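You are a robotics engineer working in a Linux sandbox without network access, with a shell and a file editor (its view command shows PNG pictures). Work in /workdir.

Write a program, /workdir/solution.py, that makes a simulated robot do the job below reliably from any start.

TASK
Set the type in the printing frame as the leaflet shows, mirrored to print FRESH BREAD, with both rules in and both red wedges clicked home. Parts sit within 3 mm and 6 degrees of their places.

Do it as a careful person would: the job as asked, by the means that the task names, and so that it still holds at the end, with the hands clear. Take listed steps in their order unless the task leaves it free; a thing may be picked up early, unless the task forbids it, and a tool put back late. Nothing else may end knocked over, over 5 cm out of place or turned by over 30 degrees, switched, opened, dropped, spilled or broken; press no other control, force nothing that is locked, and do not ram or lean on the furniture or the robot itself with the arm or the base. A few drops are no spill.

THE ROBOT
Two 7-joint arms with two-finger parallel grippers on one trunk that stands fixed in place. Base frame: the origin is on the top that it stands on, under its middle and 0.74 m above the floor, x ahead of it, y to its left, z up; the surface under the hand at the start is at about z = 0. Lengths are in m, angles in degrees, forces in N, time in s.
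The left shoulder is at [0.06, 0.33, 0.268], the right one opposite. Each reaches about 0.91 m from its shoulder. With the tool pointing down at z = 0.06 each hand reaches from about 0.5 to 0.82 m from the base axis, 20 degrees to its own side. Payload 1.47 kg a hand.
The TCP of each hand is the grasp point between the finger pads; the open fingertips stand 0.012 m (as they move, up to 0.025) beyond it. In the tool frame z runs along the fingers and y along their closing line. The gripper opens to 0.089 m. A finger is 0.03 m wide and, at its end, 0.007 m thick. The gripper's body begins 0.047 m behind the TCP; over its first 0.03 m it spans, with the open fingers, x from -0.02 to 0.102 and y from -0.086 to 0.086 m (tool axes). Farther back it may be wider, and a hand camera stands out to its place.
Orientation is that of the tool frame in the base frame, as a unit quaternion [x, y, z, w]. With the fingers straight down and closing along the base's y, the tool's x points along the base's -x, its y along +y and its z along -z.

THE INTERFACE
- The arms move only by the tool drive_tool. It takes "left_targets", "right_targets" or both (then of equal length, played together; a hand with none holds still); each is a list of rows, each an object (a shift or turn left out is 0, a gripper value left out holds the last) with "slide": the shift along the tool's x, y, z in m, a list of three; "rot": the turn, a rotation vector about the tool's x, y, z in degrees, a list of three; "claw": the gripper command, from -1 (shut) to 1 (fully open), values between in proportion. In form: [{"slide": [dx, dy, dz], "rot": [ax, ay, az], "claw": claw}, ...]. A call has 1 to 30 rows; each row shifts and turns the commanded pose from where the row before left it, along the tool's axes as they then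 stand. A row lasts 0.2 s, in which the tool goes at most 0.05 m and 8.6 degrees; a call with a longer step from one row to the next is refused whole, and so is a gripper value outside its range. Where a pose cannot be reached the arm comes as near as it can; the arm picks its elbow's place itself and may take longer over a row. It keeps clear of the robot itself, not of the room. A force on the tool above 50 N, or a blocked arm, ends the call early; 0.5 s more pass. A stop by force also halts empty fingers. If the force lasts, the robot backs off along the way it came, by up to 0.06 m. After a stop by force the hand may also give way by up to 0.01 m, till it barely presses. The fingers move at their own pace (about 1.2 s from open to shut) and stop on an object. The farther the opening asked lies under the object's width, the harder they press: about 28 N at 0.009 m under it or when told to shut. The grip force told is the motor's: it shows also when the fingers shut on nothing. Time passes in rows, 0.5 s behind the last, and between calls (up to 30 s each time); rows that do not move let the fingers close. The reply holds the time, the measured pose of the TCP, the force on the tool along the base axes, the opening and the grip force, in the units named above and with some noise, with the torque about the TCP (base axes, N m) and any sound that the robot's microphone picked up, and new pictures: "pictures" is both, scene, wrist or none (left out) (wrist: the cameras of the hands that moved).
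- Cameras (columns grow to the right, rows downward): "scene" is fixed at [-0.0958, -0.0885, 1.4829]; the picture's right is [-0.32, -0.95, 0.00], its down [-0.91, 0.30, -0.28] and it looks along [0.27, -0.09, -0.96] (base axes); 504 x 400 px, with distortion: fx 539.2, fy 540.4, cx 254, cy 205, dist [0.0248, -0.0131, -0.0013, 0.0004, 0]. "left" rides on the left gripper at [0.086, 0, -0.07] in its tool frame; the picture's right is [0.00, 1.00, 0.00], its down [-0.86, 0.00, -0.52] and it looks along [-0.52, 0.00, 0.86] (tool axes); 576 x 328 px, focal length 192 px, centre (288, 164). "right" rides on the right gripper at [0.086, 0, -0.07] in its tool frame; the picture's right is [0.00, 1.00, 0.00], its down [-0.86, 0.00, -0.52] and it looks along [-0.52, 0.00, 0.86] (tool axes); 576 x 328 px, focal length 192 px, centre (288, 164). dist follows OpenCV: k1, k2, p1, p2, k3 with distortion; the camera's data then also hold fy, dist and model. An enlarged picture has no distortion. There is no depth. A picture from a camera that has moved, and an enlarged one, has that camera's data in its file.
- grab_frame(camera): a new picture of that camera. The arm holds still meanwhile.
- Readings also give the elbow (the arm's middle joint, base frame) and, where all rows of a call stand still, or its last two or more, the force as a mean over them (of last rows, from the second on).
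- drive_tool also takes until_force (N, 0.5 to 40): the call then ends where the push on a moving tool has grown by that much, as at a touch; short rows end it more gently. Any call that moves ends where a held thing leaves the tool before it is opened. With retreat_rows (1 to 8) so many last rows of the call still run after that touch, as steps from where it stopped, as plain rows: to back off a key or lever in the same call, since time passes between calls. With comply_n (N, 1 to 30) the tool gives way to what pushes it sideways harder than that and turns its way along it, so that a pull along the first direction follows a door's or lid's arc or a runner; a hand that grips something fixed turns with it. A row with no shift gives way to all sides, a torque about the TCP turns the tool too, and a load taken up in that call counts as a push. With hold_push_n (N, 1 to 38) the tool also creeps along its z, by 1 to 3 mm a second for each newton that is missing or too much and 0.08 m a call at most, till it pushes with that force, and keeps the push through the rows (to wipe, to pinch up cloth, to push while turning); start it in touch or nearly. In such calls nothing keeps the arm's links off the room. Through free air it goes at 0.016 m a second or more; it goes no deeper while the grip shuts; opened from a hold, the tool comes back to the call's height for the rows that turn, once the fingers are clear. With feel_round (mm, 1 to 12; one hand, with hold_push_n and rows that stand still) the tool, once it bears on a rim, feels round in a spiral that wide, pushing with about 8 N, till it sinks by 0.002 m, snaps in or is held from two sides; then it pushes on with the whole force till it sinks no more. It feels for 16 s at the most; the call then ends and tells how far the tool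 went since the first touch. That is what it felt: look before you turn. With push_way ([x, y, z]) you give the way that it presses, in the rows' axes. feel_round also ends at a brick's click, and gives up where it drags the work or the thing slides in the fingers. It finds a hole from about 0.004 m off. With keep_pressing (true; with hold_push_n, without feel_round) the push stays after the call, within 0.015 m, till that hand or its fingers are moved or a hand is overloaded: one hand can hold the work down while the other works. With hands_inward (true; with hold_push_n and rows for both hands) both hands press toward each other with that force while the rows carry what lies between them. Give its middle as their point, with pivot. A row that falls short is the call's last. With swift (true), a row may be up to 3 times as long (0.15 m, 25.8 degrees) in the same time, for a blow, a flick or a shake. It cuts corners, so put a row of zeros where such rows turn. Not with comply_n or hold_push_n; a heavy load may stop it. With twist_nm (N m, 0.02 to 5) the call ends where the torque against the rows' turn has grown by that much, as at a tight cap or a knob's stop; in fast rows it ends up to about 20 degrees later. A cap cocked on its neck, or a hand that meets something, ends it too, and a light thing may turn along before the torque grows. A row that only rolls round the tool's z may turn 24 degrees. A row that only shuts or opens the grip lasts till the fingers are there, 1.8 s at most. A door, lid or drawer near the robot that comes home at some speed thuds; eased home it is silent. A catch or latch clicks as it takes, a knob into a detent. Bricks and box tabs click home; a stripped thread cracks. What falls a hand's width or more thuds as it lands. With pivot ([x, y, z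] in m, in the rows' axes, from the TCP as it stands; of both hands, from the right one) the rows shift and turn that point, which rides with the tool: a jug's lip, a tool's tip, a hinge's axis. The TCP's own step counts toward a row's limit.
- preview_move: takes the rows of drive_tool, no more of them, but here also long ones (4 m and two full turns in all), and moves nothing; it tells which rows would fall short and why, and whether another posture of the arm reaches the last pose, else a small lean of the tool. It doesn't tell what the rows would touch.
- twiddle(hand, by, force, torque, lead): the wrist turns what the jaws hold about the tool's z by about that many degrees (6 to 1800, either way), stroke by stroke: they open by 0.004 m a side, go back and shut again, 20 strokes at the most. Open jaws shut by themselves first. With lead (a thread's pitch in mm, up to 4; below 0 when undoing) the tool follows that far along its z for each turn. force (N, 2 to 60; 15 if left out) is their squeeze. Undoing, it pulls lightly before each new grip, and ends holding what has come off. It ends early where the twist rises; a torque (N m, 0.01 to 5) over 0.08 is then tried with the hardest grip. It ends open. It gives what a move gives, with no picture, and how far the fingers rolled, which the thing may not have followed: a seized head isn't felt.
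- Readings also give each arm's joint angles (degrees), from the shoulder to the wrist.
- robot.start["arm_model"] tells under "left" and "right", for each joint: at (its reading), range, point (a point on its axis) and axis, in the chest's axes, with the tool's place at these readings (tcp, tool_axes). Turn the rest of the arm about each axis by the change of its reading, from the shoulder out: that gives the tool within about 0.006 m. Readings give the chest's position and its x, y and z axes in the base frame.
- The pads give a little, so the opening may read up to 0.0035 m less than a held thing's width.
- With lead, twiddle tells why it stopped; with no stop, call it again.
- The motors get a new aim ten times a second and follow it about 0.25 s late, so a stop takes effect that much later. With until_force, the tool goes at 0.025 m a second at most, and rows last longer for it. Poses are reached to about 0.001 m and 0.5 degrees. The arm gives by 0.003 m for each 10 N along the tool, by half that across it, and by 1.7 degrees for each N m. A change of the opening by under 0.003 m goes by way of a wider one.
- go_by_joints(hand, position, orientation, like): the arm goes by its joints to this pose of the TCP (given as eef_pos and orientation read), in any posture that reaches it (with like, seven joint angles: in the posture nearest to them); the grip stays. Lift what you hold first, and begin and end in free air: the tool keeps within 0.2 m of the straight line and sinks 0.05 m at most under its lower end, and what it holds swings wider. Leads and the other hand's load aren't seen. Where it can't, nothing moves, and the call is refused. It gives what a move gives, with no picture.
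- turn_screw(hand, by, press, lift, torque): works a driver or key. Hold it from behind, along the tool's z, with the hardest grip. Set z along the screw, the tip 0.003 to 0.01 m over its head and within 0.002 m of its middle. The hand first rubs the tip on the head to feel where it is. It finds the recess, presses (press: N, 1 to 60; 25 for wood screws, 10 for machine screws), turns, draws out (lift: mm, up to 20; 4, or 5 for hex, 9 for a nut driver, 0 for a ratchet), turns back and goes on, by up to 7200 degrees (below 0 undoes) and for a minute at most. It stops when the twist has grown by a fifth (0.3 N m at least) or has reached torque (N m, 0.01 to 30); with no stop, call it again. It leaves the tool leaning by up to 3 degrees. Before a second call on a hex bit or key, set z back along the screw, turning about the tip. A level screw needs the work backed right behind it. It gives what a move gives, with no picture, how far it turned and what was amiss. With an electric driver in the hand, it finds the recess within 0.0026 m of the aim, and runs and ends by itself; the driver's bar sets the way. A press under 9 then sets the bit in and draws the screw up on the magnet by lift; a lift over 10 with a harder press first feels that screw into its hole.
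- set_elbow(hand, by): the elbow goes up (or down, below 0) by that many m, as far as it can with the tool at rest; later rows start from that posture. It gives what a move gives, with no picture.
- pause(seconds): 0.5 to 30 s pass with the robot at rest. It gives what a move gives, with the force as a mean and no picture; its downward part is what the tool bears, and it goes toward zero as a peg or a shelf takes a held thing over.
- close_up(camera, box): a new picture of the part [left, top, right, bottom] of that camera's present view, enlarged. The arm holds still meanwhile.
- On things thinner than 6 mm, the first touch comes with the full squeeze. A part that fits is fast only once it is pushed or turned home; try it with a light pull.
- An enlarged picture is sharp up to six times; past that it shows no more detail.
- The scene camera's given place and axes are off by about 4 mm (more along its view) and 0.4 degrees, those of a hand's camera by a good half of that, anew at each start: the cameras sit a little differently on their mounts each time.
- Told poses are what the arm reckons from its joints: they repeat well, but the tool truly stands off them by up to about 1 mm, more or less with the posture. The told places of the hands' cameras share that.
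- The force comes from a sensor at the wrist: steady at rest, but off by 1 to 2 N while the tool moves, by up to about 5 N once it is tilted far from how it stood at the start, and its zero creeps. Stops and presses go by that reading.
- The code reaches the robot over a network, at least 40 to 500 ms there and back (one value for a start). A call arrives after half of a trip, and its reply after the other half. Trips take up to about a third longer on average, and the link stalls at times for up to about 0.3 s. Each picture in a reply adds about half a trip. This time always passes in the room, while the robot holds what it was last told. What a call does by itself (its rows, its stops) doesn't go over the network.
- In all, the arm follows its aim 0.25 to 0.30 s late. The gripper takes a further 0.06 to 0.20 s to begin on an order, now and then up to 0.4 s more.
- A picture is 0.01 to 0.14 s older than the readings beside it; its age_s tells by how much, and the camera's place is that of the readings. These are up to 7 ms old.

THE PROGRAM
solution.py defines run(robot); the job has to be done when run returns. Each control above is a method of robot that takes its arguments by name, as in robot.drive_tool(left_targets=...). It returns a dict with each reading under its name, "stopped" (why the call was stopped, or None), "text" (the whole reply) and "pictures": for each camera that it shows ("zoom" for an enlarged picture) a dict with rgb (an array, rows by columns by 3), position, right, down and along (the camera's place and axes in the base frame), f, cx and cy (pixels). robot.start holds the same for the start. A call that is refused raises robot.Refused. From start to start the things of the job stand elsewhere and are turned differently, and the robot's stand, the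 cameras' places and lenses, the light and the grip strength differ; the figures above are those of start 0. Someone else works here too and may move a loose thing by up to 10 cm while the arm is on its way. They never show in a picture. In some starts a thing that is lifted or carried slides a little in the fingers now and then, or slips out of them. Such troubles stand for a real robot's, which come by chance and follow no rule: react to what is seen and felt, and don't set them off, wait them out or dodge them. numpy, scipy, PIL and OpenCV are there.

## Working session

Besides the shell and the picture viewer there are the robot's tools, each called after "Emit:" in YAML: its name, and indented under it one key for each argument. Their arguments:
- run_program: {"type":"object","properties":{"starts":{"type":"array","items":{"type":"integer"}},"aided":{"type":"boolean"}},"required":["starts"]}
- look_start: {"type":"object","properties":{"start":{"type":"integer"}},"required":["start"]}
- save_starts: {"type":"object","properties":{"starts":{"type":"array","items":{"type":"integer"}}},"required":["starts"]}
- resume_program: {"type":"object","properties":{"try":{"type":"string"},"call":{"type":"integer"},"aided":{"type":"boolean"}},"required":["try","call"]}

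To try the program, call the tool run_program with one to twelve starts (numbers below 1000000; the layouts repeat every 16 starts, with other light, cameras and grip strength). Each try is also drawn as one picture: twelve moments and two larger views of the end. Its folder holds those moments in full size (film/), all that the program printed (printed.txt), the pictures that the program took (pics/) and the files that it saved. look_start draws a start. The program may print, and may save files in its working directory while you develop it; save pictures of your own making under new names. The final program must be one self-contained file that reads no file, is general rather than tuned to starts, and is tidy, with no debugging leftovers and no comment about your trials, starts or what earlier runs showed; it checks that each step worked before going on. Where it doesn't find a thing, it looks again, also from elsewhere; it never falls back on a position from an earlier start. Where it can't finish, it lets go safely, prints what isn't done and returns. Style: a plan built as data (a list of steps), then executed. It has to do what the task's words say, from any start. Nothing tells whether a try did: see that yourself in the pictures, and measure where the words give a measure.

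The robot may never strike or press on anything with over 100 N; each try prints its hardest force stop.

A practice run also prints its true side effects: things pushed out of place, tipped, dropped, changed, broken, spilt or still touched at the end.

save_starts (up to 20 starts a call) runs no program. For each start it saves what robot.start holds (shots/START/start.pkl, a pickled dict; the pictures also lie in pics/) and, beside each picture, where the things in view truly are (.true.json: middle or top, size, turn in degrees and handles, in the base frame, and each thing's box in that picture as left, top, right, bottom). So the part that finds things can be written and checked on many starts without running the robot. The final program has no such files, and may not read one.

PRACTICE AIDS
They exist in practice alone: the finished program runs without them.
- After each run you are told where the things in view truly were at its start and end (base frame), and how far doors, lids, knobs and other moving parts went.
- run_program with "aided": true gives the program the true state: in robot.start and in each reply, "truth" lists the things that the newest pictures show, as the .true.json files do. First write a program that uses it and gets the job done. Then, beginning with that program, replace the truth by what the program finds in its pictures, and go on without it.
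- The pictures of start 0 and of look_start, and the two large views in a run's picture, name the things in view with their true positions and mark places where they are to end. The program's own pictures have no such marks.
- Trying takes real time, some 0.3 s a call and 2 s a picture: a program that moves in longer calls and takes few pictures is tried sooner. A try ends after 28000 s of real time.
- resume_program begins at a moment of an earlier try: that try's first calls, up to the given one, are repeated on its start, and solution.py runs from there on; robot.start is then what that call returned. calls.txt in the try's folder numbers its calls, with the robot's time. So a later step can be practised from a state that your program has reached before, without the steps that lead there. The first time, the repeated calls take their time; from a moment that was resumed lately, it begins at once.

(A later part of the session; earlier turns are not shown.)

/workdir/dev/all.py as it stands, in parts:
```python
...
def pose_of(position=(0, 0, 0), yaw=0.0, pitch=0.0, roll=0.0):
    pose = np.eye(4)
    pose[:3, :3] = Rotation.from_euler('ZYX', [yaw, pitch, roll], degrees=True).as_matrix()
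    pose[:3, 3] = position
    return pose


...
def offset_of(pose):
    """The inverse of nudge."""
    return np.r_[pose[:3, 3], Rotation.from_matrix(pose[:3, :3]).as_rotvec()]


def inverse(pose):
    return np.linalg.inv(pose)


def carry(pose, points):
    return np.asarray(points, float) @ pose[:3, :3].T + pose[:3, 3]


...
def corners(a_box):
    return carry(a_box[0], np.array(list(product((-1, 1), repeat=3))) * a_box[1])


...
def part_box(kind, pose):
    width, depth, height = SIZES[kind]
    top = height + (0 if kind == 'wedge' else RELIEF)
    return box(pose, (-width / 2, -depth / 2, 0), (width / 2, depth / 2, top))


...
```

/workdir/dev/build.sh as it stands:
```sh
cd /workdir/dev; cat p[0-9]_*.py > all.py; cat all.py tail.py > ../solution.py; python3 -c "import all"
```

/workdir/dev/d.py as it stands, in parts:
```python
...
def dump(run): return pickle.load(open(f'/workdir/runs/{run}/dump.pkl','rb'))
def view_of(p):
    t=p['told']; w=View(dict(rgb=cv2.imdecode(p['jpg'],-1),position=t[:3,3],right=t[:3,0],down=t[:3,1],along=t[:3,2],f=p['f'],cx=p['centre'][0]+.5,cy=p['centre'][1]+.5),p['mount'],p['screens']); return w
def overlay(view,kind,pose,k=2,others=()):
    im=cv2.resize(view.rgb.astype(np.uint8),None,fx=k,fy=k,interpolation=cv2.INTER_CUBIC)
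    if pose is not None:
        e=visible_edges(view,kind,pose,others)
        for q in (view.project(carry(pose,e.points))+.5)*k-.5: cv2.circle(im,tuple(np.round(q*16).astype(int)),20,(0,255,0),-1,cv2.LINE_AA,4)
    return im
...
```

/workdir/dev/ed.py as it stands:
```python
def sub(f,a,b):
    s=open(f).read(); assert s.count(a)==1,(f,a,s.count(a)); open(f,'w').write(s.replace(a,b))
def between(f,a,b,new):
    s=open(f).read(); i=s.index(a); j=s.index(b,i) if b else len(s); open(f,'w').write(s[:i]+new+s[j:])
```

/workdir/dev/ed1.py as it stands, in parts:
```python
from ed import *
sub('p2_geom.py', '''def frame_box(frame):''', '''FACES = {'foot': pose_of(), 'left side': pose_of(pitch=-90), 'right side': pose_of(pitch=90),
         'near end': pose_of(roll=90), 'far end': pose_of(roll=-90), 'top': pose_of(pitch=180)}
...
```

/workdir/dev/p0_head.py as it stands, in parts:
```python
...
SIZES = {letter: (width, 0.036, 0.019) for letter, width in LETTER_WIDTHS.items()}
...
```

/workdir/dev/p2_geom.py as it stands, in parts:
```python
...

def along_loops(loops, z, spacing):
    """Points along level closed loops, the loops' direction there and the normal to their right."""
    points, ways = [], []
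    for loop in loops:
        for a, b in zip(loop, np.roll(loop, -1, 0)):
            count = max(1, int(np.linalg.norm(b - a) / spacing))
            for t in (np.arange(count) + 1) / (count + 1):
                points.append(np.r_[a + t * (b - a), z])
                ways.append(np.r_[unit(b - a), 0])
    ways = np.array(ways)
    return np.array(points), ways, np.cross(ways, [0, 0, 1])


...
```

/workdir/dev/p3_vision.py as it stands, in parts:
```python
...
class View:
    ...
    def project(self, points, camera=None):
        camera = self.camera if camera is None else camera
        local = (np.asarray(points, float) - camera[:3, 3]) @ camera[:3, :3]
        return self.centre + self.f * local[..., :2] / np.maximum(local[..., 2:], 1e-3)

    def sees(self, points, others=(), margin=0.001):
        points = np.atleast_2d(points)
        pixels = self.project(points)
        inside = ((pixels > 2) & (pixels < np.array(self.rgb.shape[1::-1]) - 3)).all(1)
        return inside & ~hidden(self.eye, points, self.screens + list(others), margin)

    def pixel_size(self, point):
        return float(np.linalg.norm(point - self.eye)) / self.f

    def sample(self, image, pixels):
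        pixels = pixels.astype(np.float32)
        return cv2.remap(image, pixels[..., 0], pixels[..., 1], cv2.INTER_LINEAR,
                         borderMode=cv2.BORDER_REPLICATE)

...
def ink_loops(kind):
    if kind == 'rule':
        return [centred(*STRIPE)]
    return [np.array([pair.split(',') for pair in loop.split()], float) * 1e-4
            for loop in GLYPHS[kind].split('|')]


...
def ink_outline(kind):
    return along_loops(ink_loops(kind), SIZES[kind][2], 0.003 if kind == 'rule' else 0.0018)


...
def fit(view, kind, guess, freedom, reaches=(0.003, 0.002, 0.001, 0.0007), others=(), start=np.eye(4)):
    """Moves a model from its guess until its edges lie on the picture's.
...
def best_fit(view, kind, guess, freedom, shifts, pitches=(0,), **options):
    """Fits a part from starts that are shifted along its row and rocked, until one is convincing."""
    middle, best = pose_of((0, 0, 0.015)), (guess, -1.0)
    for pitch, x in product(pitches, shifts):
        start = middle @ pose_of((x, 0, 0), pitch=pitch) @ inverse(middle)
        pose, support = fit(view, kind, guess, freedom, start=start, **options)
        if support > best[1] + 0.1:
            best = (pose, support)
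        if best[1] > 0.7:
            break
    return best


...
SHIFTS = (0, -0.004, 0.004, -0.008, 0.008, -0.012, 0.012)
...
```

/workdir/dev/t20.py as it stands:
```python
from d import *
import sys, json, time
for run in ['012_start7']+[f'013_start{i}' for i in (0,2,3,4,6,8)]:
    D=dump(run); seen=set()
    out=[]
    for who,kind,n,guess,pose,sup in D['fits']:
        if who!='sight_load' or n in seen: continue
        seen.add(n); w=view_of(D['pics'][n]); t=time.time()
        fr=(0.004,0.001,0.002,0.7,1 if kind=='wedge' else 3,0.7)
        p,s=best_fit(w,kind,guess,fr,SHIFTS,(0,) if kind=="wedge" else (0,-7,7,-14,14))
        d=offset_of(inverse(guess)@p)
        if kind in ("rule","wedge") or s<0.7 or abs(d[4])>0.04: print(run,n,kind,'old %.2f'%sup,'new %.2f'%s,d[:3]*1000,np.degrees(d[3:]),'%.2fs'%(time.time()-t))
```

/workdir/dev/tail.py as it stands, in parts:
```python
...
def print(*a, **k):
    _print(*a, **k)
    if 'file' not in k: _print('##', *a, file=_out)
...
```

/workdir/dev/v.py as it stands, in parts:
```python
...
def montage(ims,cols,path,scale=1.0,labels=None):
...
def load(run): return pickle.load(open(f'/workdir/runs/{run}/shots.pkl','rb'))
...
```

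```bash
        return self.table.note('rule', pose) if like > 0.7 and support > 0.4 else None

    def pick(self, move):
        """Looks at the part once more from close by, grips it and lifts it."""
        arm, hold, spot = move.arm, move.hold, move.start[:3, 3]
        arm.open_to(hold.width + SPARE)
        self.travel(arm, behind(move.start @ hold.tool, HOVER))
        part = self.sight_part(arm, move.part)
        if part is None or part.kind != hold.kind:
            raise Trouble(f'the {hold.kind} is no longer where it was', spot)
        seen = levelled(part.kind, part.pose)
        if part.kind in ('rule', 'wedge') and gap_between(seen, move.start)[1] > 120:
            seen = seen @ pose_of(yaw=180)
        tool = seen @ hold.tool
        if (gap_between(seen, move.start)[1] > 20 or not self.fingers_fit(part, hold, seen)
                or self.room(arm, [tool], hold.width + SPARE, part).min() < -0.002):
            raise Trouble(f'the {hold.kind} lies otherwise than it did')
        arm.follow([behind(tool, HOVER - 0.01), behind(tool, 0.018)], 0.01)
        arm.settle(behind(tool, 0.018))
        arm.follow([tool], 0.003, until_force=6)
        if gap_between(arm.tool, tool)[0] < 0.003:
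            arm.open_to(0)
            if abs(arm.opening - hold.width + 0.001) < 0.003:
                self.table.loose.remove(part)
                arm.load = Part(part.kind, inverse(hold.tool))
                lift = max(carrying_height(part.kind) - footing(part.kind, seen)[2, 3], 0.02)
                arm.follow([raised(tool, lift)], 0.012)
                return self.check_load(arm)
            arm.open_to(hold.width + SPARE)
        arm.follow([behind(tool, HOVER)], 0.012)
        raise Trouble(f'the fingers missed the {hold.kind}', spot)

    def let_go(self, arm, spare):
        """Opens the fingers a little and draws them back; returns the part where it is thought to be."""
        part = Part(arm.load.kind, arm.tool @ arm.load.pose)
        arm.load = None
        arm.open_to(arm.opening + 0.001 + spare)
        arm.rise(HOVER)
        return part

    def put_down(self, arm, rest):
        tool = rest @ inverse(arm.load.pose)
        self.travel(arm, raised(tool, carrying_height(arm.load.kind)))
        arm.follow([raised(tool, 0.022)], 0.01)
        arm.follow([raised(tool, -0.006)], 0.002, until_force=4)
        self.check_load(arm)
        self.table.note(self.let_go(arm, SPARE).kind, rest)

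    def unload(self):
        """Puts down whatever a hand still holds, on a bare spot if there is one, and lifts low hands clear."""
        for arm in self.arms:
            lowest = min(corners(a_box)[:, 2].min() for a_box in arm.boxes(arm.tool, arm.opening)[0])
            if lowest < 0.037:
                arm.rise(0.04 - lowest)
                self.check_load(arm)
            if arm.load:
                part = Part(arm.load.kind, arm.tool @ arm.load.pose)
                rests = (rest for rest in self.bare_spots(part, face_of(part.pose), part.pose)
                         if self.strain(arm, rest @ inverse(arm.load.pose), arm.opening) < 5)
                self.put_down(arm, next(rests, raised(part.pose, -footing(part.kind, part.pose)[2, 3])))

    # ------------------------------------------------------------ setting the type

    def sight_frame(self, arm, place):
        """The frame as the hand's camera sees it about a place."""
        frame = self.table.frame
        reach = max(0.07, SIZES[place.kind][0] / 2 + 0.03)
        area = box(frame, (max(place.x - reach, -0.11), -0.095, 0.019), (min(place.x + reach, 0.11), 0.095, 0.019))
        others = [part.box for part in (*self.table.loose, *self.table.set.values())]
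        others += [part_box(arm.load.kind, arm.tool @ arm.load.pose)] if arm.load else []
        return fit(arm.look(corners(area), self.table.tall()), 'frame', frame,
                   (0.0015, 0.0015, 0.0007, 0.15, 0.15, 0.3), (0.003, 0.002, 0.001, 0.001), others)[0]

    def sight_load(self, arm):
        """Sees how the part sits in the fingers."""
        kind, guess = arm.load.kind, arm.tool @ arm.load.pose
        middle, half = part_box(kind, guess)
        view = arm.look(corners((middle, half + [0.012 if kind == 'rule' else 0.006, 0.005, 0.005])))
        rocking, pitches = (1, (0,)) if kind == 'wedge' else (3, (0, -7, 7, -14, 14))
        pose, support = best_fit(view, kind, guess, (0.004, 0.001, 0.002, 0.7, rocking, 0.7), SHIFTS, pitches)
        if support < 0.45:
            raise Trouble(f'the {kind} does not sit in the fingers as it should')
        arm.load.pose = inverse(arm.tool) @ pose

    def enter(self, arm, place):
        """Lowers the held part into the mouth of its pocket; returns the part's pose once seated."""
        aside = pose_of((-0.0035 if place.kind in GLYPHS else 0.0, 0, 0))
        slack, force = ((0.0004, 0.0004, 0.001, 0.25), 4) if place.kind == 'rule' else ((0.001, 0.0005, 0.001, 0.8), 8)
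        for _ in range(3):
            self.sight_load(arm)
            frame = self.sight_frame(arm, place)
            entry = place.pose(frame) @ aside @ inverse(arm.load.pose)
            if clearance(finger_boxes(entry, arm.opening), [frame_box(frame)]) < -0.003:
                raise Trouble(f'the {place.kind} sits too deep in the fingers')
            arm.follow([raised(entry, 0.028)], 0.005)
            arm.settle(raised(entry, 0.028))
            arm.follow([raised(entry, 0.015)], 0.004, until_force=6)
            arm.settle(raised(entry, 0.014), slack, 6)
            arm.follow([raised(arm.tool, entry[2, 3] + 0.003 - arm.tool[2, 3])], 0.0012, until_force=force)
            self.check_load(arm)
            if arm.tool[2, 3] - entry[2, 3] > 0.007:
                arm.drive([{}] * 3, hold_push_n=8, feel_round=2.5, push_way=(-arm.tool[2, :3]).tolist())
                self.check_load(arm)
            if arm.tool[2, 3] - entry[2, 3] < 0.007:
                return place.pose(frame)
            arm.rise(0.024)
            self.check_load(arm)
        raise Trouble(f'{place} does not go in')

    def press_home(self, arm):
        """Presses a wedge down until it clicks; where no click is heard, tries it with a light pull."""
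        for force in (20, 35):
            if not arm.clicked:
                arm.follow([raised(arm.tool, -0.02)], 0.001, until_force=force)
        if not arm.clicked and arm.follow([raised(arm.tool, 0.007)], 0.001, until_force=5):
            raise Trouble('the wedge does not click home')

    def insert(self, arm, place):
        """Sets the held part in its pocket: a letter next to its neighbour, a wedge clicked home."""
        above = raised(place.pose(self.table.frame), carrying_height(place.kind) - FRAME_FLOOR)
        self.travel(arm, above @ inverse(arm.load.pose))
        arm.clicked = False
        seat = self.enter(arm, place)
        if place.kind in GLYPHS:
            x, _, z = carry(inverse(seat), (arm.tool @ arm.load.pose)[:3, 3])
            arm.follow([raised(arm.tool, 0.003 - z)] if z < 0.0015 else [], 0.002)
            arm.follow([shifted(arm.tool, seat[:3, 0] * (0.0003 - x))], 0.001, until_force=5)
        if not arm.clicked:
            arm.follow([raised(arm.tool, -0.008)], 0.0012, until_force=4)
        if place.kind == 'wedge':
            self.press_home(arm)
        return self.let_go(arm, 0.006)

    def sits_well(self, arm, place):
        """Looks at a part in the frame, and tells whether it sits in its place."""
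        part, frame = self.table.set[place], self.sight_frame(arm, place)
        others = [other.box for other in self.table.set.values() if other is not part] + [frame_box(frame)]
        view = arm.look(corners((part.box[0], part.box[1] + 0.008)))
        part.pose, support = best_fit(view, part.kind, part.pose, (0.003, 0.002, 0.002, 2, 2, 3), SHIFTS, others=others)
        seat = place.pose(frame)
        if part.kind not in GLYPHS and gap_between(seat, part.pose)[1] > 90:
            seat = seat @ pose_of(yaw=180)
        off = carry(inverse(seat), part.box[0][:3, 3]) - [0, 0, part.box[1][2]]
        return support > 0.4 and (np.abs(off) < [0.0022, 0.0022, 0.0027]).all() and gap_between(seat, part.pose)[1] < 4

    def bring(self, place):
        """Moves a part of the right kind one leg on; tells whether it now sits in its place."""
        goal, parts = place.pose(self.table.frame), self.table.lying(place.kind)
        parts = [part for part in parts if self.table.on_frame(part.pose[:3, 3])] or parts
        upright = [part for part in parts if face_of(part.pose) == 'foot']
        move = self.doable(self.moves([grasp for part in upright
                                       for grasp in self.grasps(part, (0, 180), (0, -12, 12))], goal))
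        if move:
            self.pick(move)
            self.table.set[place] = self.insert(move.arm, place)
            if self.sits_well(move.arm, place) or move.arm.clicked:
                return True
            raise Trouble('it does not sit as it should', self.table.set.pop(place).pose[:3, 3])
        for part in upright or parts:
            move = self.doable(self.detours(part, goal))
            if move:
                self.pick(move)
                self.put_down(move.arm, move.end)
                return False
        raise Trouble(f'the {place.kind} is out of reach', parts[0].pose[:3, 3])

    def set_part(self, place):
        """Brings a part to its place, taking stock again whenever something goes wrong."""
        trouble = spot = None
        for _ in range(10):
            try:
                self.unload()
                for arm in self.arms:
                    if arm.swivel > 60:
                        self.park(arm)
                near, spot = spot, None
                self.find_parts(near)
                if self.bring(place):
                    return
            except Lost:
                raise
            except Trouble as error:
                trouble, spot = error, error.spot
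                print(f'Trouble with {place}: {trouble}.')
        raise trouble or Trouble('it takes too many moves')
EOF
python3 - <<'EOF'
import sys; sys.path.insert(0,'/workdir/dev')
from ed import *
sub('p0_head.py','from dataclasses import dataclass\n','from dataclasses import dataclass, replace\n')
sub('p4_arm.py','''    """Something did not go as it should."""
''','''    """Something did not go as it should, maybe leaving a part astray about some spot."""

    def __init__(self, message, spot=None):
        super().__init__(message)
        self.spot = spot


class Lost(Trouble):
    """A part is nowhere to be seen."""
''')
sub('p3_vision.py','''    return ([('wedge', blob[0]) for blob in blobs((redness(rgb) > 0.36) & seen, points, 4e-4, step)]
            + [('type', point[:2]) for point in points[peaks][np.argsort(-scores[peaks])]])''','''    return ([('wedge', np.r_[blob[0], 0.0235]) for blob in blobs((redness(rgb) > 0.36) & seen, points, 4e-4, step)]
            + [('type', point) for point in points[peaks][np.argsort(-scores[peaks])]])''')
between('p7_plan.py','def make_plan',None,'''def make_plan(job):
    return [
        Step('raise the hands', job.clear_hands),
        Step('find the frame', job.find_frame),
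        *(Step(f'calibrate the {arm.side} camera', job.calibrate, (arm,)) for arm in job.arms),
        Step('find the parts', job.find_parts),
        *(Step(f'set {place}', job.set_part, (place,)) for place in job.places),
        Step('take the hands away', job.clear_hands),
    ]


def run(robot):
    job = Job(robot, places_in_order())
    plan = make_plan(job)
    for number, step in enumerate(plan):
        try:
            step.action(*step.arguments)
        except (Trouble, robot.Refused) as error:
            print(f'Cannot {step.name}: {error}.')
            print('Not done: ' + '; '.join(step.name for step in plan[number:]) + '.')
            for action in (job.unload, job.clear_hands):
                with suppress(Trouble, robot.Refused):
                    action()
            return
    print('FRESH BREAD is set and locked.')
''')
sub('p0_head.py','from dataclasses','from contextlib import suppress\nfrom dataclasses')
sub('tail.py',"('pick', 'insert', 'put_down', 'search', 'set_part', 'calibrate', 'unload')","('pick', 'insert', 'put_down', 'find_parts', 'set_part', 'calibrate')")
sub('tail.py',"('identify', 'misfit')","('identify', 'sits_well')")
sub('tail.py',"def _init2(self, robot):\n    _init(self, robot);","def _init2(self, robot, *a):\n    _init(self, robot, *a);")
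sub('tail.py',"    if who == '<genexpr>': who","    if who in ('<genexpr>', 'best_fit'): who")
sub('tail.py',"('sight', 'misfit')","('sight', 'sits')")
sub('tail.py',"    if isinstance(x, Arm): return x.side\n","    if isinstance(x, Arm): return x.side\n    if isinstance(x, Move): return 'Move(%.1f %s %s %s %s)' % (x.strain, x.arm.side, x.hold, _fmt(x.start), _fmt(x.end))\n")
sub('tail.py',"'t=%.0f cpu=%.0f' % (max(x.reply['clock'] for x in _LOG['job'].arms), time.process_time()))","'t=%.0f cpu=%.0f' % (max(x.reply['clock'] for x in _LOG['job'].arms), time.process_time()), 'sw', [round(x.swivel) for x in _LOG['job'].arms])")
sub('tail.py',"_run = run\n",'''_straighten = Arm.straighten
def _straighten2(self):
    j, t = self.reply[self.side + '_joint angles'], self.reply['clock']; _straighten(self)
    _p('    straighten', self.side, j, '->', self.reply[self.side + '_joint angles'], '%.1fs' % (self.reply['clock'] - t), self.reply['stopped'])
Arm.straighten = _straighten2
_route = Job.route
def _route2(self, arm, tool, beyond=()):
    r = _route(self, arm, tool, beyond)
    if r is not None and arm.load and max(p[2, 3] for p in r) > 0.11: _p('    HIGH CARRY', max(p[2, 3] for p in r), arm.stance()[:4], '->', arm.stance(tool)[:4])
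    return r
Job.route = _route2
_run = run
''')
EOF
sh build.sh; sed -i 's/p,s=best_fit(w,kind,slid(guess,SHIFTS,(0,-8,8,-16,16)),fr)/p,s=best_fit(w,kind,guess,fr,SHIFTS,(0,) if kind=="wedge" else (0,-7,7,-14,14))/; s/if kind in(.rule.,.wedge.) or s<0.9 or abs(d\[0\])>0.001/if kind in ("rule","wedge") or s<0.7 or abs(d[4])>0.04/' t20.py; python3 t20.py
```

```text
012_start7 140 wedge old 1.00 new 1.00 [ 0.05 -0.75  0.08] [0.24 0.34 0.15] 0.01s
012_start7 145 wedge old 1.00 new 1.00 [ 0.62 -0.68 -1.61] [0.25 0.4  0.34] 0.01s
012_start7 150 rule old 0.61 new 0.91 [ 0.75 -0.88  0.59] [ 0.28  0.76 -0.08] 0.01s
012_start7 155 rule old 0.68 new 0.92 [ 1.39 -0.86  1.1 ] [ 0.11 -0.7   0.04] 0.04s
013_start0 117 wedge old 0.56 new 0.56 [-0.15 -0.31 -1.37] [0.23 0.56 0.03] 0.07s
013_start0 122 wedge old 0.62 new 0.72 [ 1.08  0.   -1.64] [ 0.25  0.52 -0.08] 0.01s
013_start0 127 rule old 0.93 new 0.93 [ 0.56 -0.42  0.05] [ 0.04  0.32 -0.07] 0.01s
013_start0 132 rule old 0.93 new 0.92 [-0.31 -0.14  0.13] [ 0.11  0.29 -0.17] 0.01s
013_start2 118 wedge old 0.62 new 0.61 [-0.06  0.38 -1.21] [0.25 0.57 0.07] 0.07s
013_start2 123 wedge old 0.64 new 0.59 [-0.61  0.21 -0.46] [-0.06 -0.91 -0.1 ] 0.07s
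013_start2 128 rule old 0.93 new 0.83 [ 0.63  0.09 -0.97] [-0.23  1.02  0.  ] 0.01s
013_start2 133 rule old 0.86 new 0.92 [0.11 0.24 1.05] [ 0.1   0.33 -0.07] 0.01s
013_start3 142 A old 0.59 new 0.59 [-0.22  1.13  0.99] [0.07 0.61 0.05] 0.46s
013_start3 153 wedge old 1.00 new 1.00 [-1.75  0.61 -0.09] [-0.37 -0.01 -0.24] 0.01s
013_start3 159 wedge old 1.00 new 1.00 [ 0.06  1.03 -1.03] [-0.26 -0.21  0.04] 0.01s
013_start3 164 rule old 0.95 new 0.92 [-0.55  0.95 -0.06] [-0.44 -0.8   0.13] 0.01s
013_start3 169 rule old 0.96 new 0.92 [1.02 0.78 1.89] [-0.34 -0.47  0.1 ] 0.01s
013_start4 149 A old 0.62 new 0.62 [-0.29  0.8   0.04] [ 0.01  0.48 -0.01] 0.46s
013_start4 159 wedge old 1.00 new 1.00 [-0.66  0.25 -0.6 ] [-0.09 -0.39 -0.08] 0.01s
013_start4 166 wedge old 1.00 new 0.92 [-0.9   0.36 -2.89] [-1.56 -0.85 -0.92] 0.01s
013_start4 171 rule old 0.14 new 0.92 [-9.72  0.53 -1.02] [-0.36 -0.16  0.02] 0.05s
013_start4 174 rule old 0.96 new 0.92 [0.42 0.28 0.81] [-0.22  0.56 -0.21] 0.01s
013_start4 246 rule old 0.82 new 0.95 [-0.53  0.85 -3.77] [-0.25 -1.01  0.09] 0.06s
013_start4 251 rule old 0.07 new 0.74 [-3.31  0.38 -1.46] [-1.13 -1.1  -0.1 ] 0.03s
013_start4 253 rule old 0.95 new 0.92 [-2.23  0.51 -1.13] [-0.35 -0.58  0.03] 0.01s
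013_start6 133 wedge old 0.56 new 0.56 [ 0.27  0.14 -0.65] [ 0.3   0.6  -0.08] 0.07s
013_start6 138 wedge old 0.61 new 0.61 [-1.4   0.34 -1.21] [-0.06 -0.43 -0.1 ] 0.07s
013_start6 143 rule old 0.62 new 0.83 [ 1.36  0.21 -0.21] [-0.16  1.41 -0.09] 0.01s
013_start6 149 rule old 0.81 new 0.75 [ 3.84 -0.15 -0.06] [-0.06  1.24 -0.07] 0.04s
013_start6 151 rule old 0.86 new 0.86 [ 0.92  0.25 13.18] [-0.24  5.12  0.16] 0.01s
013_start6 153 rule old 0.27 new 0.92 [ 1.11  0.3  13.1 ] [-0.09  3.5  -0.15] 0.04s
013_start6 155 rule old 0.93 new 0.94 [-1.11  0.19  0.17] [ 0.17 -0.07 -0.16] 0.01s
013_start6 185 rule old 0.93 new 0.83 [ 0.74  0.86 -1.82] [-0.09 -0.72 -0.16] 0.01s
013_start8 108 R old 0.78 new 0.78 [-2.88 -0.    1.13] [ 0.24  6.48 -0.17] 0.01s
013_start8 153 wedge old 1.00 new 1.00 [-0.13 -1.12 -0.01] [0.23 0.36 0.16] 0.01s
013_start8 158 wedge old 1.00 new 1.00 [ 2.22 -0.89 -1.34] [-0.34 -0.22 -0.51] 0.01s
013_start8 165 rule old 0.50 new 0.92 [ 2.2  -0.82  0.27] [-0.05 -0.55 -0.39] 0.01s
013_start8 176 rule old 0.71 new 0.92 [ 1.75 -0.69  0.25] [ 0.2   0.82 -0.21] 0.01s
```

```bash
cd /workdir/dev && cat > t21.py <<'EOF'
from d import *
ims=[];names=[]
fr=(0.004,0.001,0.002,0.7,3,0.7)
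for run,n in [('013_start6',143),('013_start2',128),('013_start6',149)]:
    D=dump(run); who,kind,_,guess,pose,sup=[f for f in D['fits'] if f[2]==n][0]
    w=view_of(D['pics'][n])
    res=[fit(w,kind,guess,fr,start=pose_of((x,0,0))) for x in SHIFTS]
    for p,s in res: d=offset_of(inverse(guess)@p); print(run,n,'%.2f'%s,d[:3]*1000,np.degrees(d[3:]))
    for p,s in (res[0],max(res,key=lambda r:r[1])):
        ims.append(overlay(w,kind,p,3)[:,500:1230]); names.append(f'{run} {n} {s:.2f}')
v.montage(ims,6,'/tmp/a.png',0.45,names)
v.montage(ims[:4],2,'/tmp/a.png',0.8,names)
EOF
python3 t21.py
```

```text
013_start6 143 0.83 [ 1.36  0.21 -0.21] [-0.16  1.41 -0.09]
013_start6 143 0.92 [-5.9   0.07 -1.45] [-0.61 -0.6  -0.11]
013_start6 143 0.33 [ 2.97  0.21 -0.04] [-0.17  2.02 -0.08]
013_start6 143 0.92 [-8.31  0.21 -1.79] [-0.26 -1.26 -0.1 ]
013_start6 143 0.50 [ 1.46  0.17 -1.52] [-0.3  -0.63 -0.1 ]
013_start6 143 0.92 [-8.31  0.21 -1.8 ] [-0.26 -1.26 -0.1 ]
013_start6 143 0.83 [ 1.36  0.22 -0.21] [-0.15  1.41 -0.09]
013_start2 128 0.83 [ 0.63  0.09 -0.97] [-0.23  1.02  0.  ]
013_start2 128 0.42 [-3.92  0.07  0.04] [-0.24 -0.18 -0.02]
013_start2 128 0.92 [ 1.67  0.09 -1.13] [-0.26  1.31  0.  ]
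013_start2 128 0.83 [ 0.63  0.09 -0.97] [-0.23  1.01  0.  ]
013_start2 128 0.33 [ 3.08  0.08 -1.36] [-0.28  1.76  0.01]
013_start2 128 0.00 [-2.59  0.1  -1.08] [-0.21  1.21  0.  ]
013_start2 128 0.33 [ 6.53  0.08 -0.77] [-0.27  0.99  0.01]
013_start6 149 0.50 [-1.35 -0.07  0.56] [ 0.19  0.28 -0.11]
013_start6 149 0.50 [-1.35 -0.07  0.57] [ 0.19  0.28 -0.11]
013_start6 149 0.75 [ 3.84 -0.15 -0.06] [-0.06  1.24 -0.07]
013_start6 149 0.50 [-1.35 -0.07  0.56] [ 0.19  0.28 -0.11]
013_start6 149 0.75 [ 3.84 -0.15 -0.06] [-0.06  1.24 -0.07]
013_start6 149 0.50 [-1.35 -0.07  0.56] [ 0.19  0.28 -0.11]
013_start6 149 0.42 [ 7.84 -0.17 -0.58] [-0.12  1.95 -0.06]
```

View /tmp/a.png

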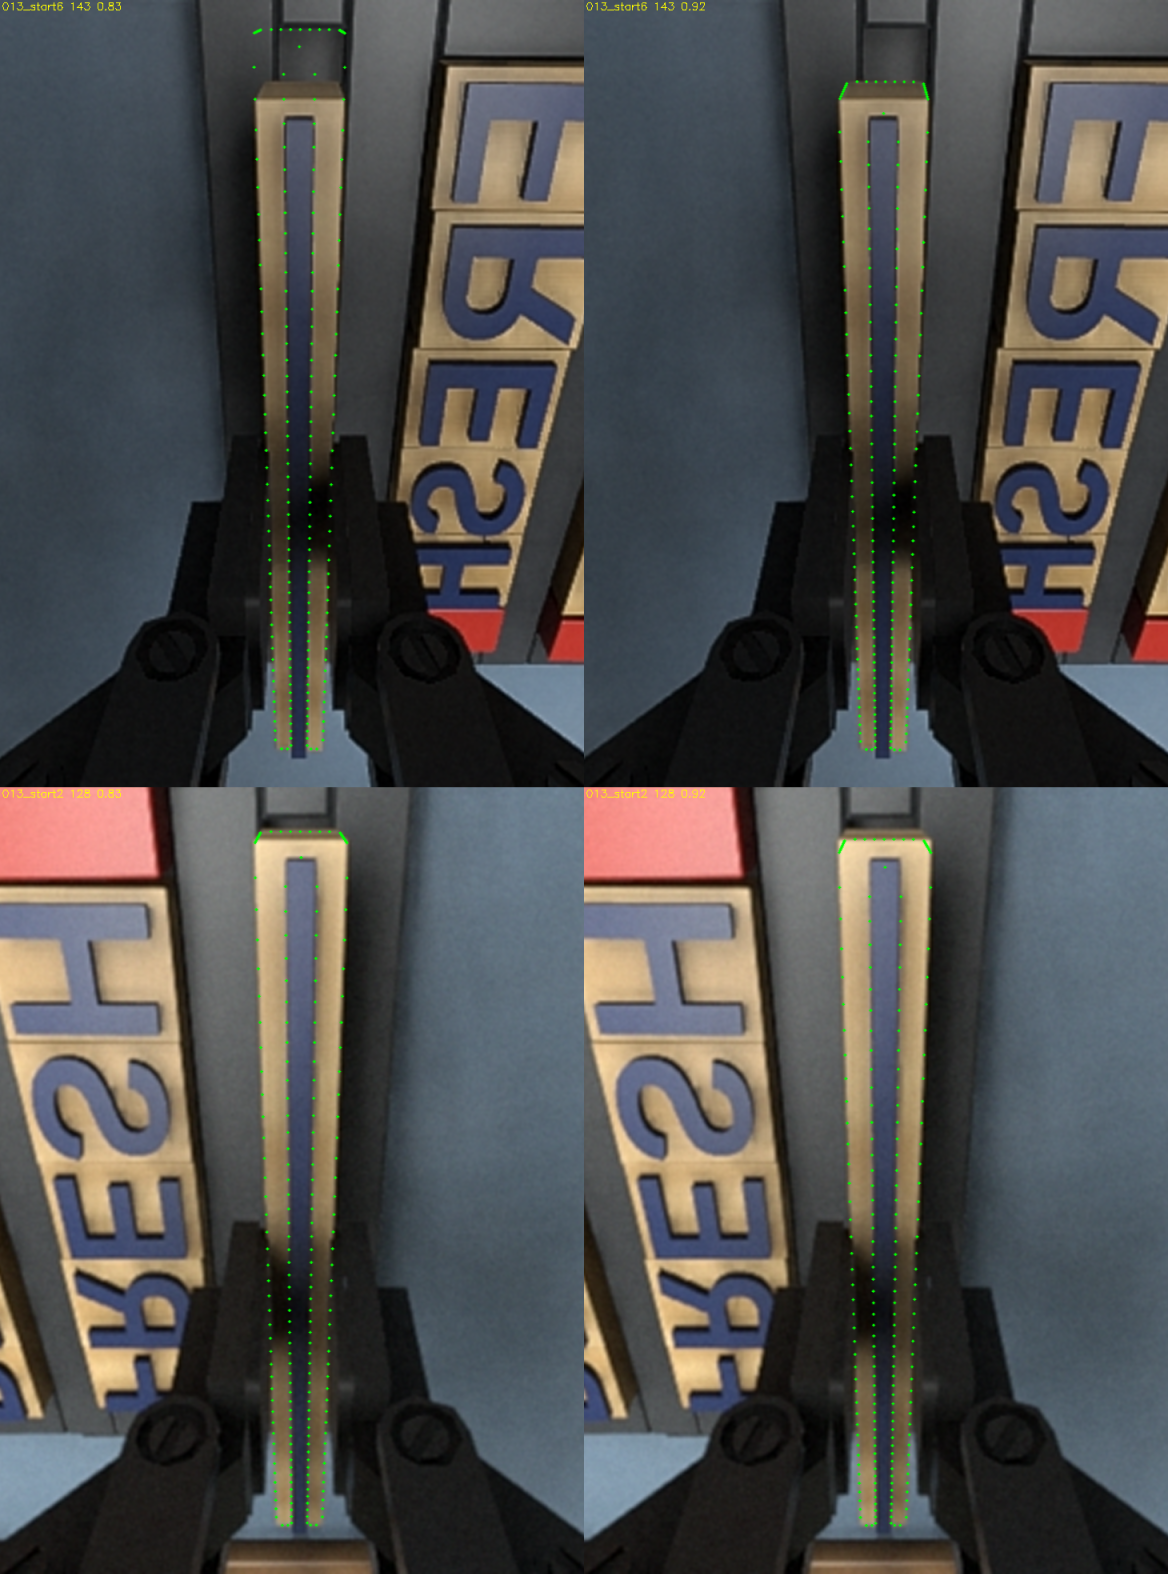

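```bash
cd /workdir/dev && python3 - <<'EOF'
from ed import *
sub('p2_geom.py','def along_loops(loops, z, spacing):','def along_loops(loops, z, spacing, least=1):')
sub('p2_geom.py','count = max(1, int(np.linalg.norm(b - a) / spacing))','count = max(least, int(np.linalg.norm(b - a) / spacing))')
sub('p3_vision.py',"    return along_loops(ink_loops(kind), SIZES[kind][2], 0.003 if kind == 'rule' else 0.0018)","    spacing, least = (0.003, 6) if kind == 'rule' else (0.0018, 1)\n    return along_loops(ink_loops(kind), SIZES[kind][2], spacing, least)")
sub('p3_vision.py',"if best[1] > 0.7:","if best[1] > 0.88:")
EOF
sh build.sh; python3 t21.py; python3 t20.py | grep -v wedge
```

```text
013_start6 143 0.59 [ 1.36  0.22 -0.21] [-0.15  1.42 -0.09]
013_start6 143 0.95 [-5.92  0.07 -1.16] [-0.59 -0.91 -0.12]
013_start6 143 0.59 [3.86 0.2  0.09] [-0.17  2.31 -0.08]
013_start6 143 0.95 [-5.92  0.07 -1.17] [-0.59 -0.9  -0.12]
013_start6 143 0.35 [ 1.47  0.17 -1.54] [-0.29 -0.69 -0.1 ]
013_start6 143 0.24 [-8.58  0.19 -1.94] [-0.3  -1.29 -0.1 ]
013_start6 143 0.59 [ 1.35  0.21 -0.18] [-0.17  1.38 -0.09]
013_start2 128 0.88 [ 0.63  0.09 -0.97] [-0.23  1.02  0.  ]
013_start2 128 0.59 [-3.94  0.07  0.05] [-0.24 -0.18 -0.02]
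013_start2 128 0.65 [ 1.65  0.09 -1.18] [-0.26  1.25  0.  ]
013_start2 128 0.88 [ 0.63  0.09 -0.97] [-0.23  1.02  0.  ]
013_start2 128 0.24 [ 3.82  0.09 -1.47] [-0.26  1.99  0.01]
013_start2 128 0.00 [-5.66  0.1  -1.01] [-0.21  1.12  0.  ]
013_start2 128 0.24 [ 7.32  0.09 -0.89] [-0.24  1.22  0.01]
013_start6 149 0.71 [-1.28 -0.06  0.79] [ 0.22  0.56 -0.1 ]
013_start6 149 0.71 [-1.28 -0.06  0.79] [ 0.22  0.56 -0.1 ]
013_start6 149 0.53 [ 3.84 -0.15 -0.06] [-0.06  1.23 -0.07]
013_start6 149 0.90 [-9.03 -0.14  1.5 ] [ 0.03 -1.12 -0.14]
013_start6 149 0.12 [ 3.96 -0.17 -0.14] [-0.12  1.23 -0.08]
013_start6 149 0.35 [-1.35 -0.07  0.51] [ 0.17  0.2  -0.11]
013_start6 149 0.29 [ 7.84 -0.17 -0.59] [-0.12  1.93 -0.06]
012_start7 150 rule old 0.61 new 0.92 [-4.21 -0.95  1.44] [ 0.02 -0.61 -0.04] 0.03s
012_start7 155 rule old 0.68 new 0.90 [ 5.33 -0.84  1.82] [0.13 0.46 0.02] 0.04s
013_start0 127 rule old 0.93 new 0.93 [ 0.56 -0.42  0.22] [ 0.05  0.49 -0.07] 0.01s
013_start0 132 rule old 0.93 new 0.93 [-0.29 -0.14  0.4 ] [ 0.13  0.57 -0.17] 0.01s
013_start2 128 rule old 0.93 new 0.88 [ 0.63  0.09 -0.97] [-0.23  1.02  0.  ] 0.01s
013_start2 133 rule old 0.86 new 0.88 [1.16 0.2  0.78] [ 0.01  0.53 -0.07] 0.04s
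013_start3 142 A old 0.59 new 0.59 [-0.22  1.13  0.99] [0.07 0.61 0.05] 0.51s
013_start3 164 rule old 0.95 new 0.94 [-0.59  0.94  0.28] [-0.47 -1.13  0.13] 0.02s
013_start3 169 rule old 0.96 new 0.96 [1.01 0.78 2.06] [-0.35 -0.63  0.1 ] 0.14s
013_start4 149 A old 0.62 new 0.62 [-0.29  0.8   0.04] [ 0.01  0.48 -0.01] 0.51s
013_start4 171 rule old 0.14 new 0.59 [-9.94  0.51 -0.67] [-0.42 -0.55  0.02] 0.49s
013_start4 174 rule old 0.96 new 0.94 [0.44 0.29 1.14] [-0.19  0.87 -0.21] 0.01s
013_start4 246 rule old 0.82 new 0.95 [-0.58  0.83 -3.47] [-0.31 -1.29  0.09] 0.01s
013_start4 251 rule old 0.07 new 0.72 [-3.25  0.45 -1.  ] [-1.03 -1.49 -0.07] 0.50s
013_start4 253 rule old 0.95 new 0.95 [-2.28  0.48 -0.69] [-0.42 -0.99  0.03] 0.01s
013_start6 143 rule old 0.62 new 0.95 [-5.92  0.07 -1.16] [-0.59 -0.91 -0.12] 0.03s
013_start6 149 rule old 0.81 new 0.90 [-9.03 -0.14  1.5 ] [ 0.03 -1.12 -0.14] 0.06s
013_start6 151 rule old 0.86 new 0.71 [ 0.9   0.25 13.1 ] [-0.22  5.18  0.17] 0.50s
013_start6 153 rule old 0.27 new 0.92 [ 1.09  0.3  13.01] [-0.12  3.44 -0.15] 0.22s
013_start6 155 rule old 0.93 new 0.94 [-1.05  0.18  0.34] [ 0.14 -0.22 -0.17] 0.47s
013_start6 185 rule old 0.93 new 0.94 [ 0.76  0.86 -1.78] [-0.09 -0.75 -0.16] 0.01s
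013_start8 108 R old 0.78 new 0.78 [-2.88 -0.    1.13] [ 0.24  6.48 -0.17] 0.51s
013_start8 165 rule old 0.50 new 0.98 [ 2.88 -0.85  0.76] [-0.12 -0.75 -0.39] 0.01s
013_start8 176 rule old 0.71 new 0.91 [-4.62 -0.69  1.38] [ 0.02 -1.07 -0.14] 0.03s
```

```bash
cd /workdir/dev && cat > t21.py <<'EOF'
from d import *
ims=[];names=[]
fr=(0.004,0.001,0.002,0.7,3,0.7)
for run,n in [('012_start7',150),('012_start7',155),('013_start8',176),('013_start6',149),('013_start4',171),('013_start4',251)]:
    D=dump(run); who,kind,_,guess,pose,sup=[f for f in D['fits'] if f[2]==n][0]
    w=view_of(D['pics'][n])
    p,s=best_fit(w,kind,guess,fr,SHIFTS)
    ims.append(overlay(w,kind,p,3)[:,680:1050]); names.append(f'{run} {n} {s:.2f}')
v.montage(ims,6,'/tmp/a.png',0.8,names)
EOF
python3 t21.py; grep -A7 'pic 150 ' ../runs/012_start7/log.txt | cut -c1-200
```

```text
    fit sight_load rule pic 150 [ 0.75 -0.88  0.59] [ 0.28  0.76 -0.08] sup 0.61
    fit sight_frame frame pic 151 [ 0.07 -0.38  0.19] [-0.04  0.01  0.02] sup 0.85
    drive 4 {'until_force': 6} <0.3803 -0.0051 0.0584 y-90.3 t179.2> F [-0.4, 1.1, 0.6] w 0.012  
    settle [ 0.36 -0.71  0.13] [ 0.24  0.18 -0.15] 6.8s
    drive 11 {'until_force': 4} <0.3803 -0.0047 0.0554 y-89.8 t179.2> F [-0.3, 0.4, 1.1] w 0.012 stopped in row 4 (right hand): the force on the tool changed by as much as was asked; the commanded pos
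    drive 3 {'hold_push_n': 8, 'feel_round': 2.5} <0.3805 -0.0058 0.0445 y-90.4 t178.4> F [-0.6, 0.9, 1.8] w 0.012 stopped in row 3 (right hand): it sank and bears again, or is held from two sides; th
  < insert  -> Part(rule <0.3796 -0.0076 0.0081 y-90.5 t0.9>)
    fit sight_frame frame pic 152 [-0.1  -0.04  0.06] [-0.02  0.01  0.04] sup 0.84
```

View /tmp/a.png

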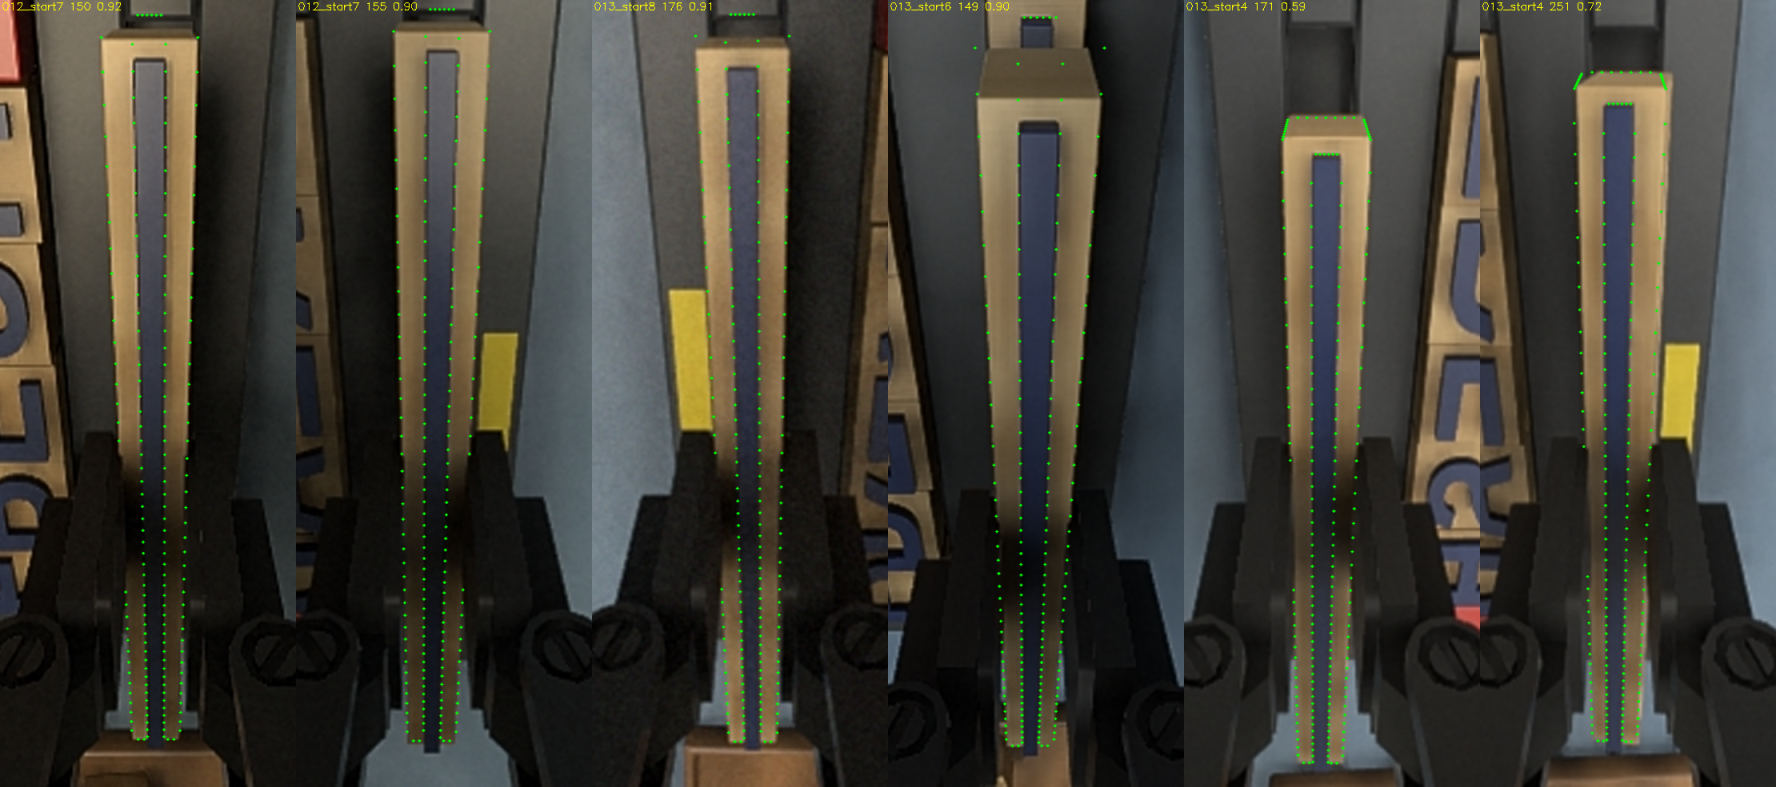

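```bash
cd /workdir/dev && cat > t22.py <<'EOF'
from d import *
import json
res=[]
for s in (0,1,2,3,4,5,6,8):
    D=dump(f'013_start{s}')
    T=[t for t in json.load(open(glob.glob(f'/workdir/shots/{s}/pics/*scene*.true.json')[0]))['things'] if t['name']=='line rule']
    for n,p in enumerate(D['pics'][:110]):
        if p['who'][1]!='identify': continue
        w=view_of(p)
        for t in T:
            g=pose_of((*t['centre'][:2],t['foot_top_z'][0]),t['yaw']+90)
            if not w.sees(corners(part_box('rule',g))).all(): continue
            pose,sup=fit(w,'rule',g,(0.001,0.003,0.0005,0.2,0.2,2))
            eye=carry(inverse(pose),w.eye)
            xs=np.arange(-0.09,0.09,0.0001)
            def prof(y,z):
                c=w.sample(w.rgb,w.project(carry(pose,np.c_[xs,np.full(len(xs),y),np.full(len(xs),z)]))[None])[0]; return c[:,0]-c[:,2]
            side=-np.sign(eye[1])
            out=[]
            for e in (-1,1):
                inside=e*eye[0]<0.08
                # body end: top edge if eye inside, else bottom edge
                z=0.019 if inside else 0.0
                pr=prof(-side*0.004 if inside else 0,z); g1=-e*np.gradient(cv2.GaussianBlur(pr[None],(0,0),2)[0]); m=(np.abs(e*xs-0.0805)<0.003)
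                body=e*xs[m][g1[m].argmax()]
                pr=prof(0,0.0224 if inside else 0.019); g1=e*np.gradient(cv2.GaussianBlur(pr[None],(0,0),2)[0]); m=(np.abs(e*xs-0.078)<0.0025)
                ink=e*xs[m][g1[m].argmax()]
                out.append((body*1000,ink*1000))
            print(s,n,'sup %.2f'%sup,eye*1000,'px %.2f'%(1000*w.pixel_size(pose[:3,3])),'len %.1f ink %.1f'%(out[0][0]+out[1][0],out[0][1]+out[1][1]),np.array(out).ravel())
EOF
python3 t22.py
```

```text
0 11 sup 0.03 [ -26.09 -179.33  404.66] px 0.39 len 160.1 ink 155.9 [79.7 77.8 80.4 78.1]
0 12 sup 0.05 [ -23.21 -179.92  404.63] px 1.05 len 159.1 ink 156.1 [80.2 76.1 78.9 80. ]
1 23 sup 0.08 [  2.29  32.83 409.48] px 0.94 len 158.3 ink 156.2 [80.  80.  78.3 76.2]
1 28 sup 0.05 [  2.13  32.69 409.46] px 0.90 len 160.8 ink 154.6 [82.6 78.3 78.2 76.3]
1 83 sup 0.00 [ -12.17 -159.2   404.92] px 0.74 len 163.1 ink 151.6 [79.7 76.1 83.4 75.5]
2 19 sup 0.00 [ 47.43  67.37 411.95] px 0.89 len 160.8 ink 157.0 [82.6 76.6 78.2 80.4]
2 24 sup 0.00 [ 47.11  67.07 411.96] px 1.13 len 158.8 ink 151.1 [78.8 75.6 80.  75.5]
2 24 sup 0.00 [-218.04  116.49  411.94] px 1.29 len 159.6 ink 157.8 [77.6 80.5 82.  77.3]
3 25 sup 0.00 [-213.39   27.77  409.79] px 1.20 len 160.8 ink 156.0 [79.6 78.  81.2 78. ]
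3 89 sup 0.00 [-29.12  75.03 408.07] px 0.95 len 163.8 ink 156.0 [80.4 80.5 83.4 75.5]
4 13 sup 0.00 [ 177.57 -183.54  410.3 ] px 0.62 len 158.1 ink 154.3 [79.8 77.9 78.3 76.4]
4 17 sup 0.03 [-89.33 106.53 410.27] px 0.75 len 161.5 ink 158.0 [82.7 78.1 78.8 79.9]
5 17 sup 0.06 [ -71.16 -163.78  415.75] px 0.71 len 163.4 ink 159.0 [80.  79.9 83.4 79.1]
8 14 sup 0.11 [168.77 -32.98 415.13] px 0.74 len 161.3 ink 153.7 [83.5 76.  77.8 77.7]
8 19 sup 0.00 [-168.65 -148.81  415.07] px 0.42 len 161.2 ink 152.7 [80.7 76.6 80.5 76.1]
8 20 sup 0.00 [-168.99 -149.22  415.07] px 1.19 len 160.2 ink 158.7 [80.1 78.8 80.1 79.9]
```

```bash
cd /workdir/dev && sed -i "s/g=pose_of((\*t\['centre'\]\[:2\],t\['foot_top_z'\]\[0\]),t\['yaw'\]+90)/g=pose_of((*t['centre'][:2],t['foot_top_z'][0]),t['yaw'])/" t22.py && python3 t22.py
```

```text
0 12 sup 0.59 [181.26 -21.95 404.58] px 1.05 len 159.9 ink 157.5 [79.5 79.4 80.4 78.1]
1 23 sup 0.41 [-32.46   2.7  409.52] px 0.94 len 160.4 ink 155.5 [80.5 78.2 79.9 77.3]
1 28 sup 0.47 [-32.5    2.67 409.53] px 0.90 len 160.4 ink 155.5 [80.6 78.1 79.8 77.4]
1 83 sup 0.76 [160.68 -11.05 404.84] px 0.74 len 160.4 ink 154.9 [79.5 76.5 80.9 78.4]
2 19 sup 0.65 [-67.76  46.71 412.15] px 0.90 len 160.5 ink 155.1 [80.3 77.6 80.2 77.5]
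2 24 sup 0.65 [-67.51  46.69 412.11] px 1.13 len 160.6 ink 154.0 [80.5 77.3 80.1 76.7]
2 24 sup 0.74 [-115.55 -218.47  412.11] px 1.29 len 159.6 ink 153.8 [80.5 78.3 79.1 75.5]
3 25 sup 0.65 [ -24.35 -215.61  410.01] px 1.21 len 161.4 ink 155.5 [80.6 77.5 80.8 78. ]
3 89 sup 0.92 [-74.52 -28.52 408.22] px 0.95 len 161.0 ink 155.5 [81.  78.4 80.  77.1]
4 17 sup 0.53 [-110.17  -86.65  410.43] px 0.75 len 159.9 ink 155.5 [80.2 78.8 79.7 76.7]
5 13 sup 0.82 [ 69.21 222.44 416.19] px 0.82 len 160.8 ink 154.8 [80.  76.4 80.8 78.4]
5 17 sup 0.71 [165.29 -70.99 415.75] px 0.71 len 157.5 ink 155.0 [80.  76.7 77.5 78.3]
6 11 sup 0.65 [ -87.71 -216.14  407.18] px 0.41 len 160.4 ink 156.1 [80.6 78.6 79.8 77.5]
6 12 sup 0.41 [ -87.24 -216.26  406.73] px 0.64 len 160.5 ink 155.7 [80.9 78.7 79.6 77. ]
8 14 sup 0.53 [ 27.18 170.74 415.5 ] px 0.74 len 160.6 ink 155.6 [80.  77.5 80.6 78.1]
8 20 sup 0.24 [ 152.1  -166.34  415.28] px 1.19 len 159.7 ink 156.0 [80.7 78.3 79.  77.7]
```

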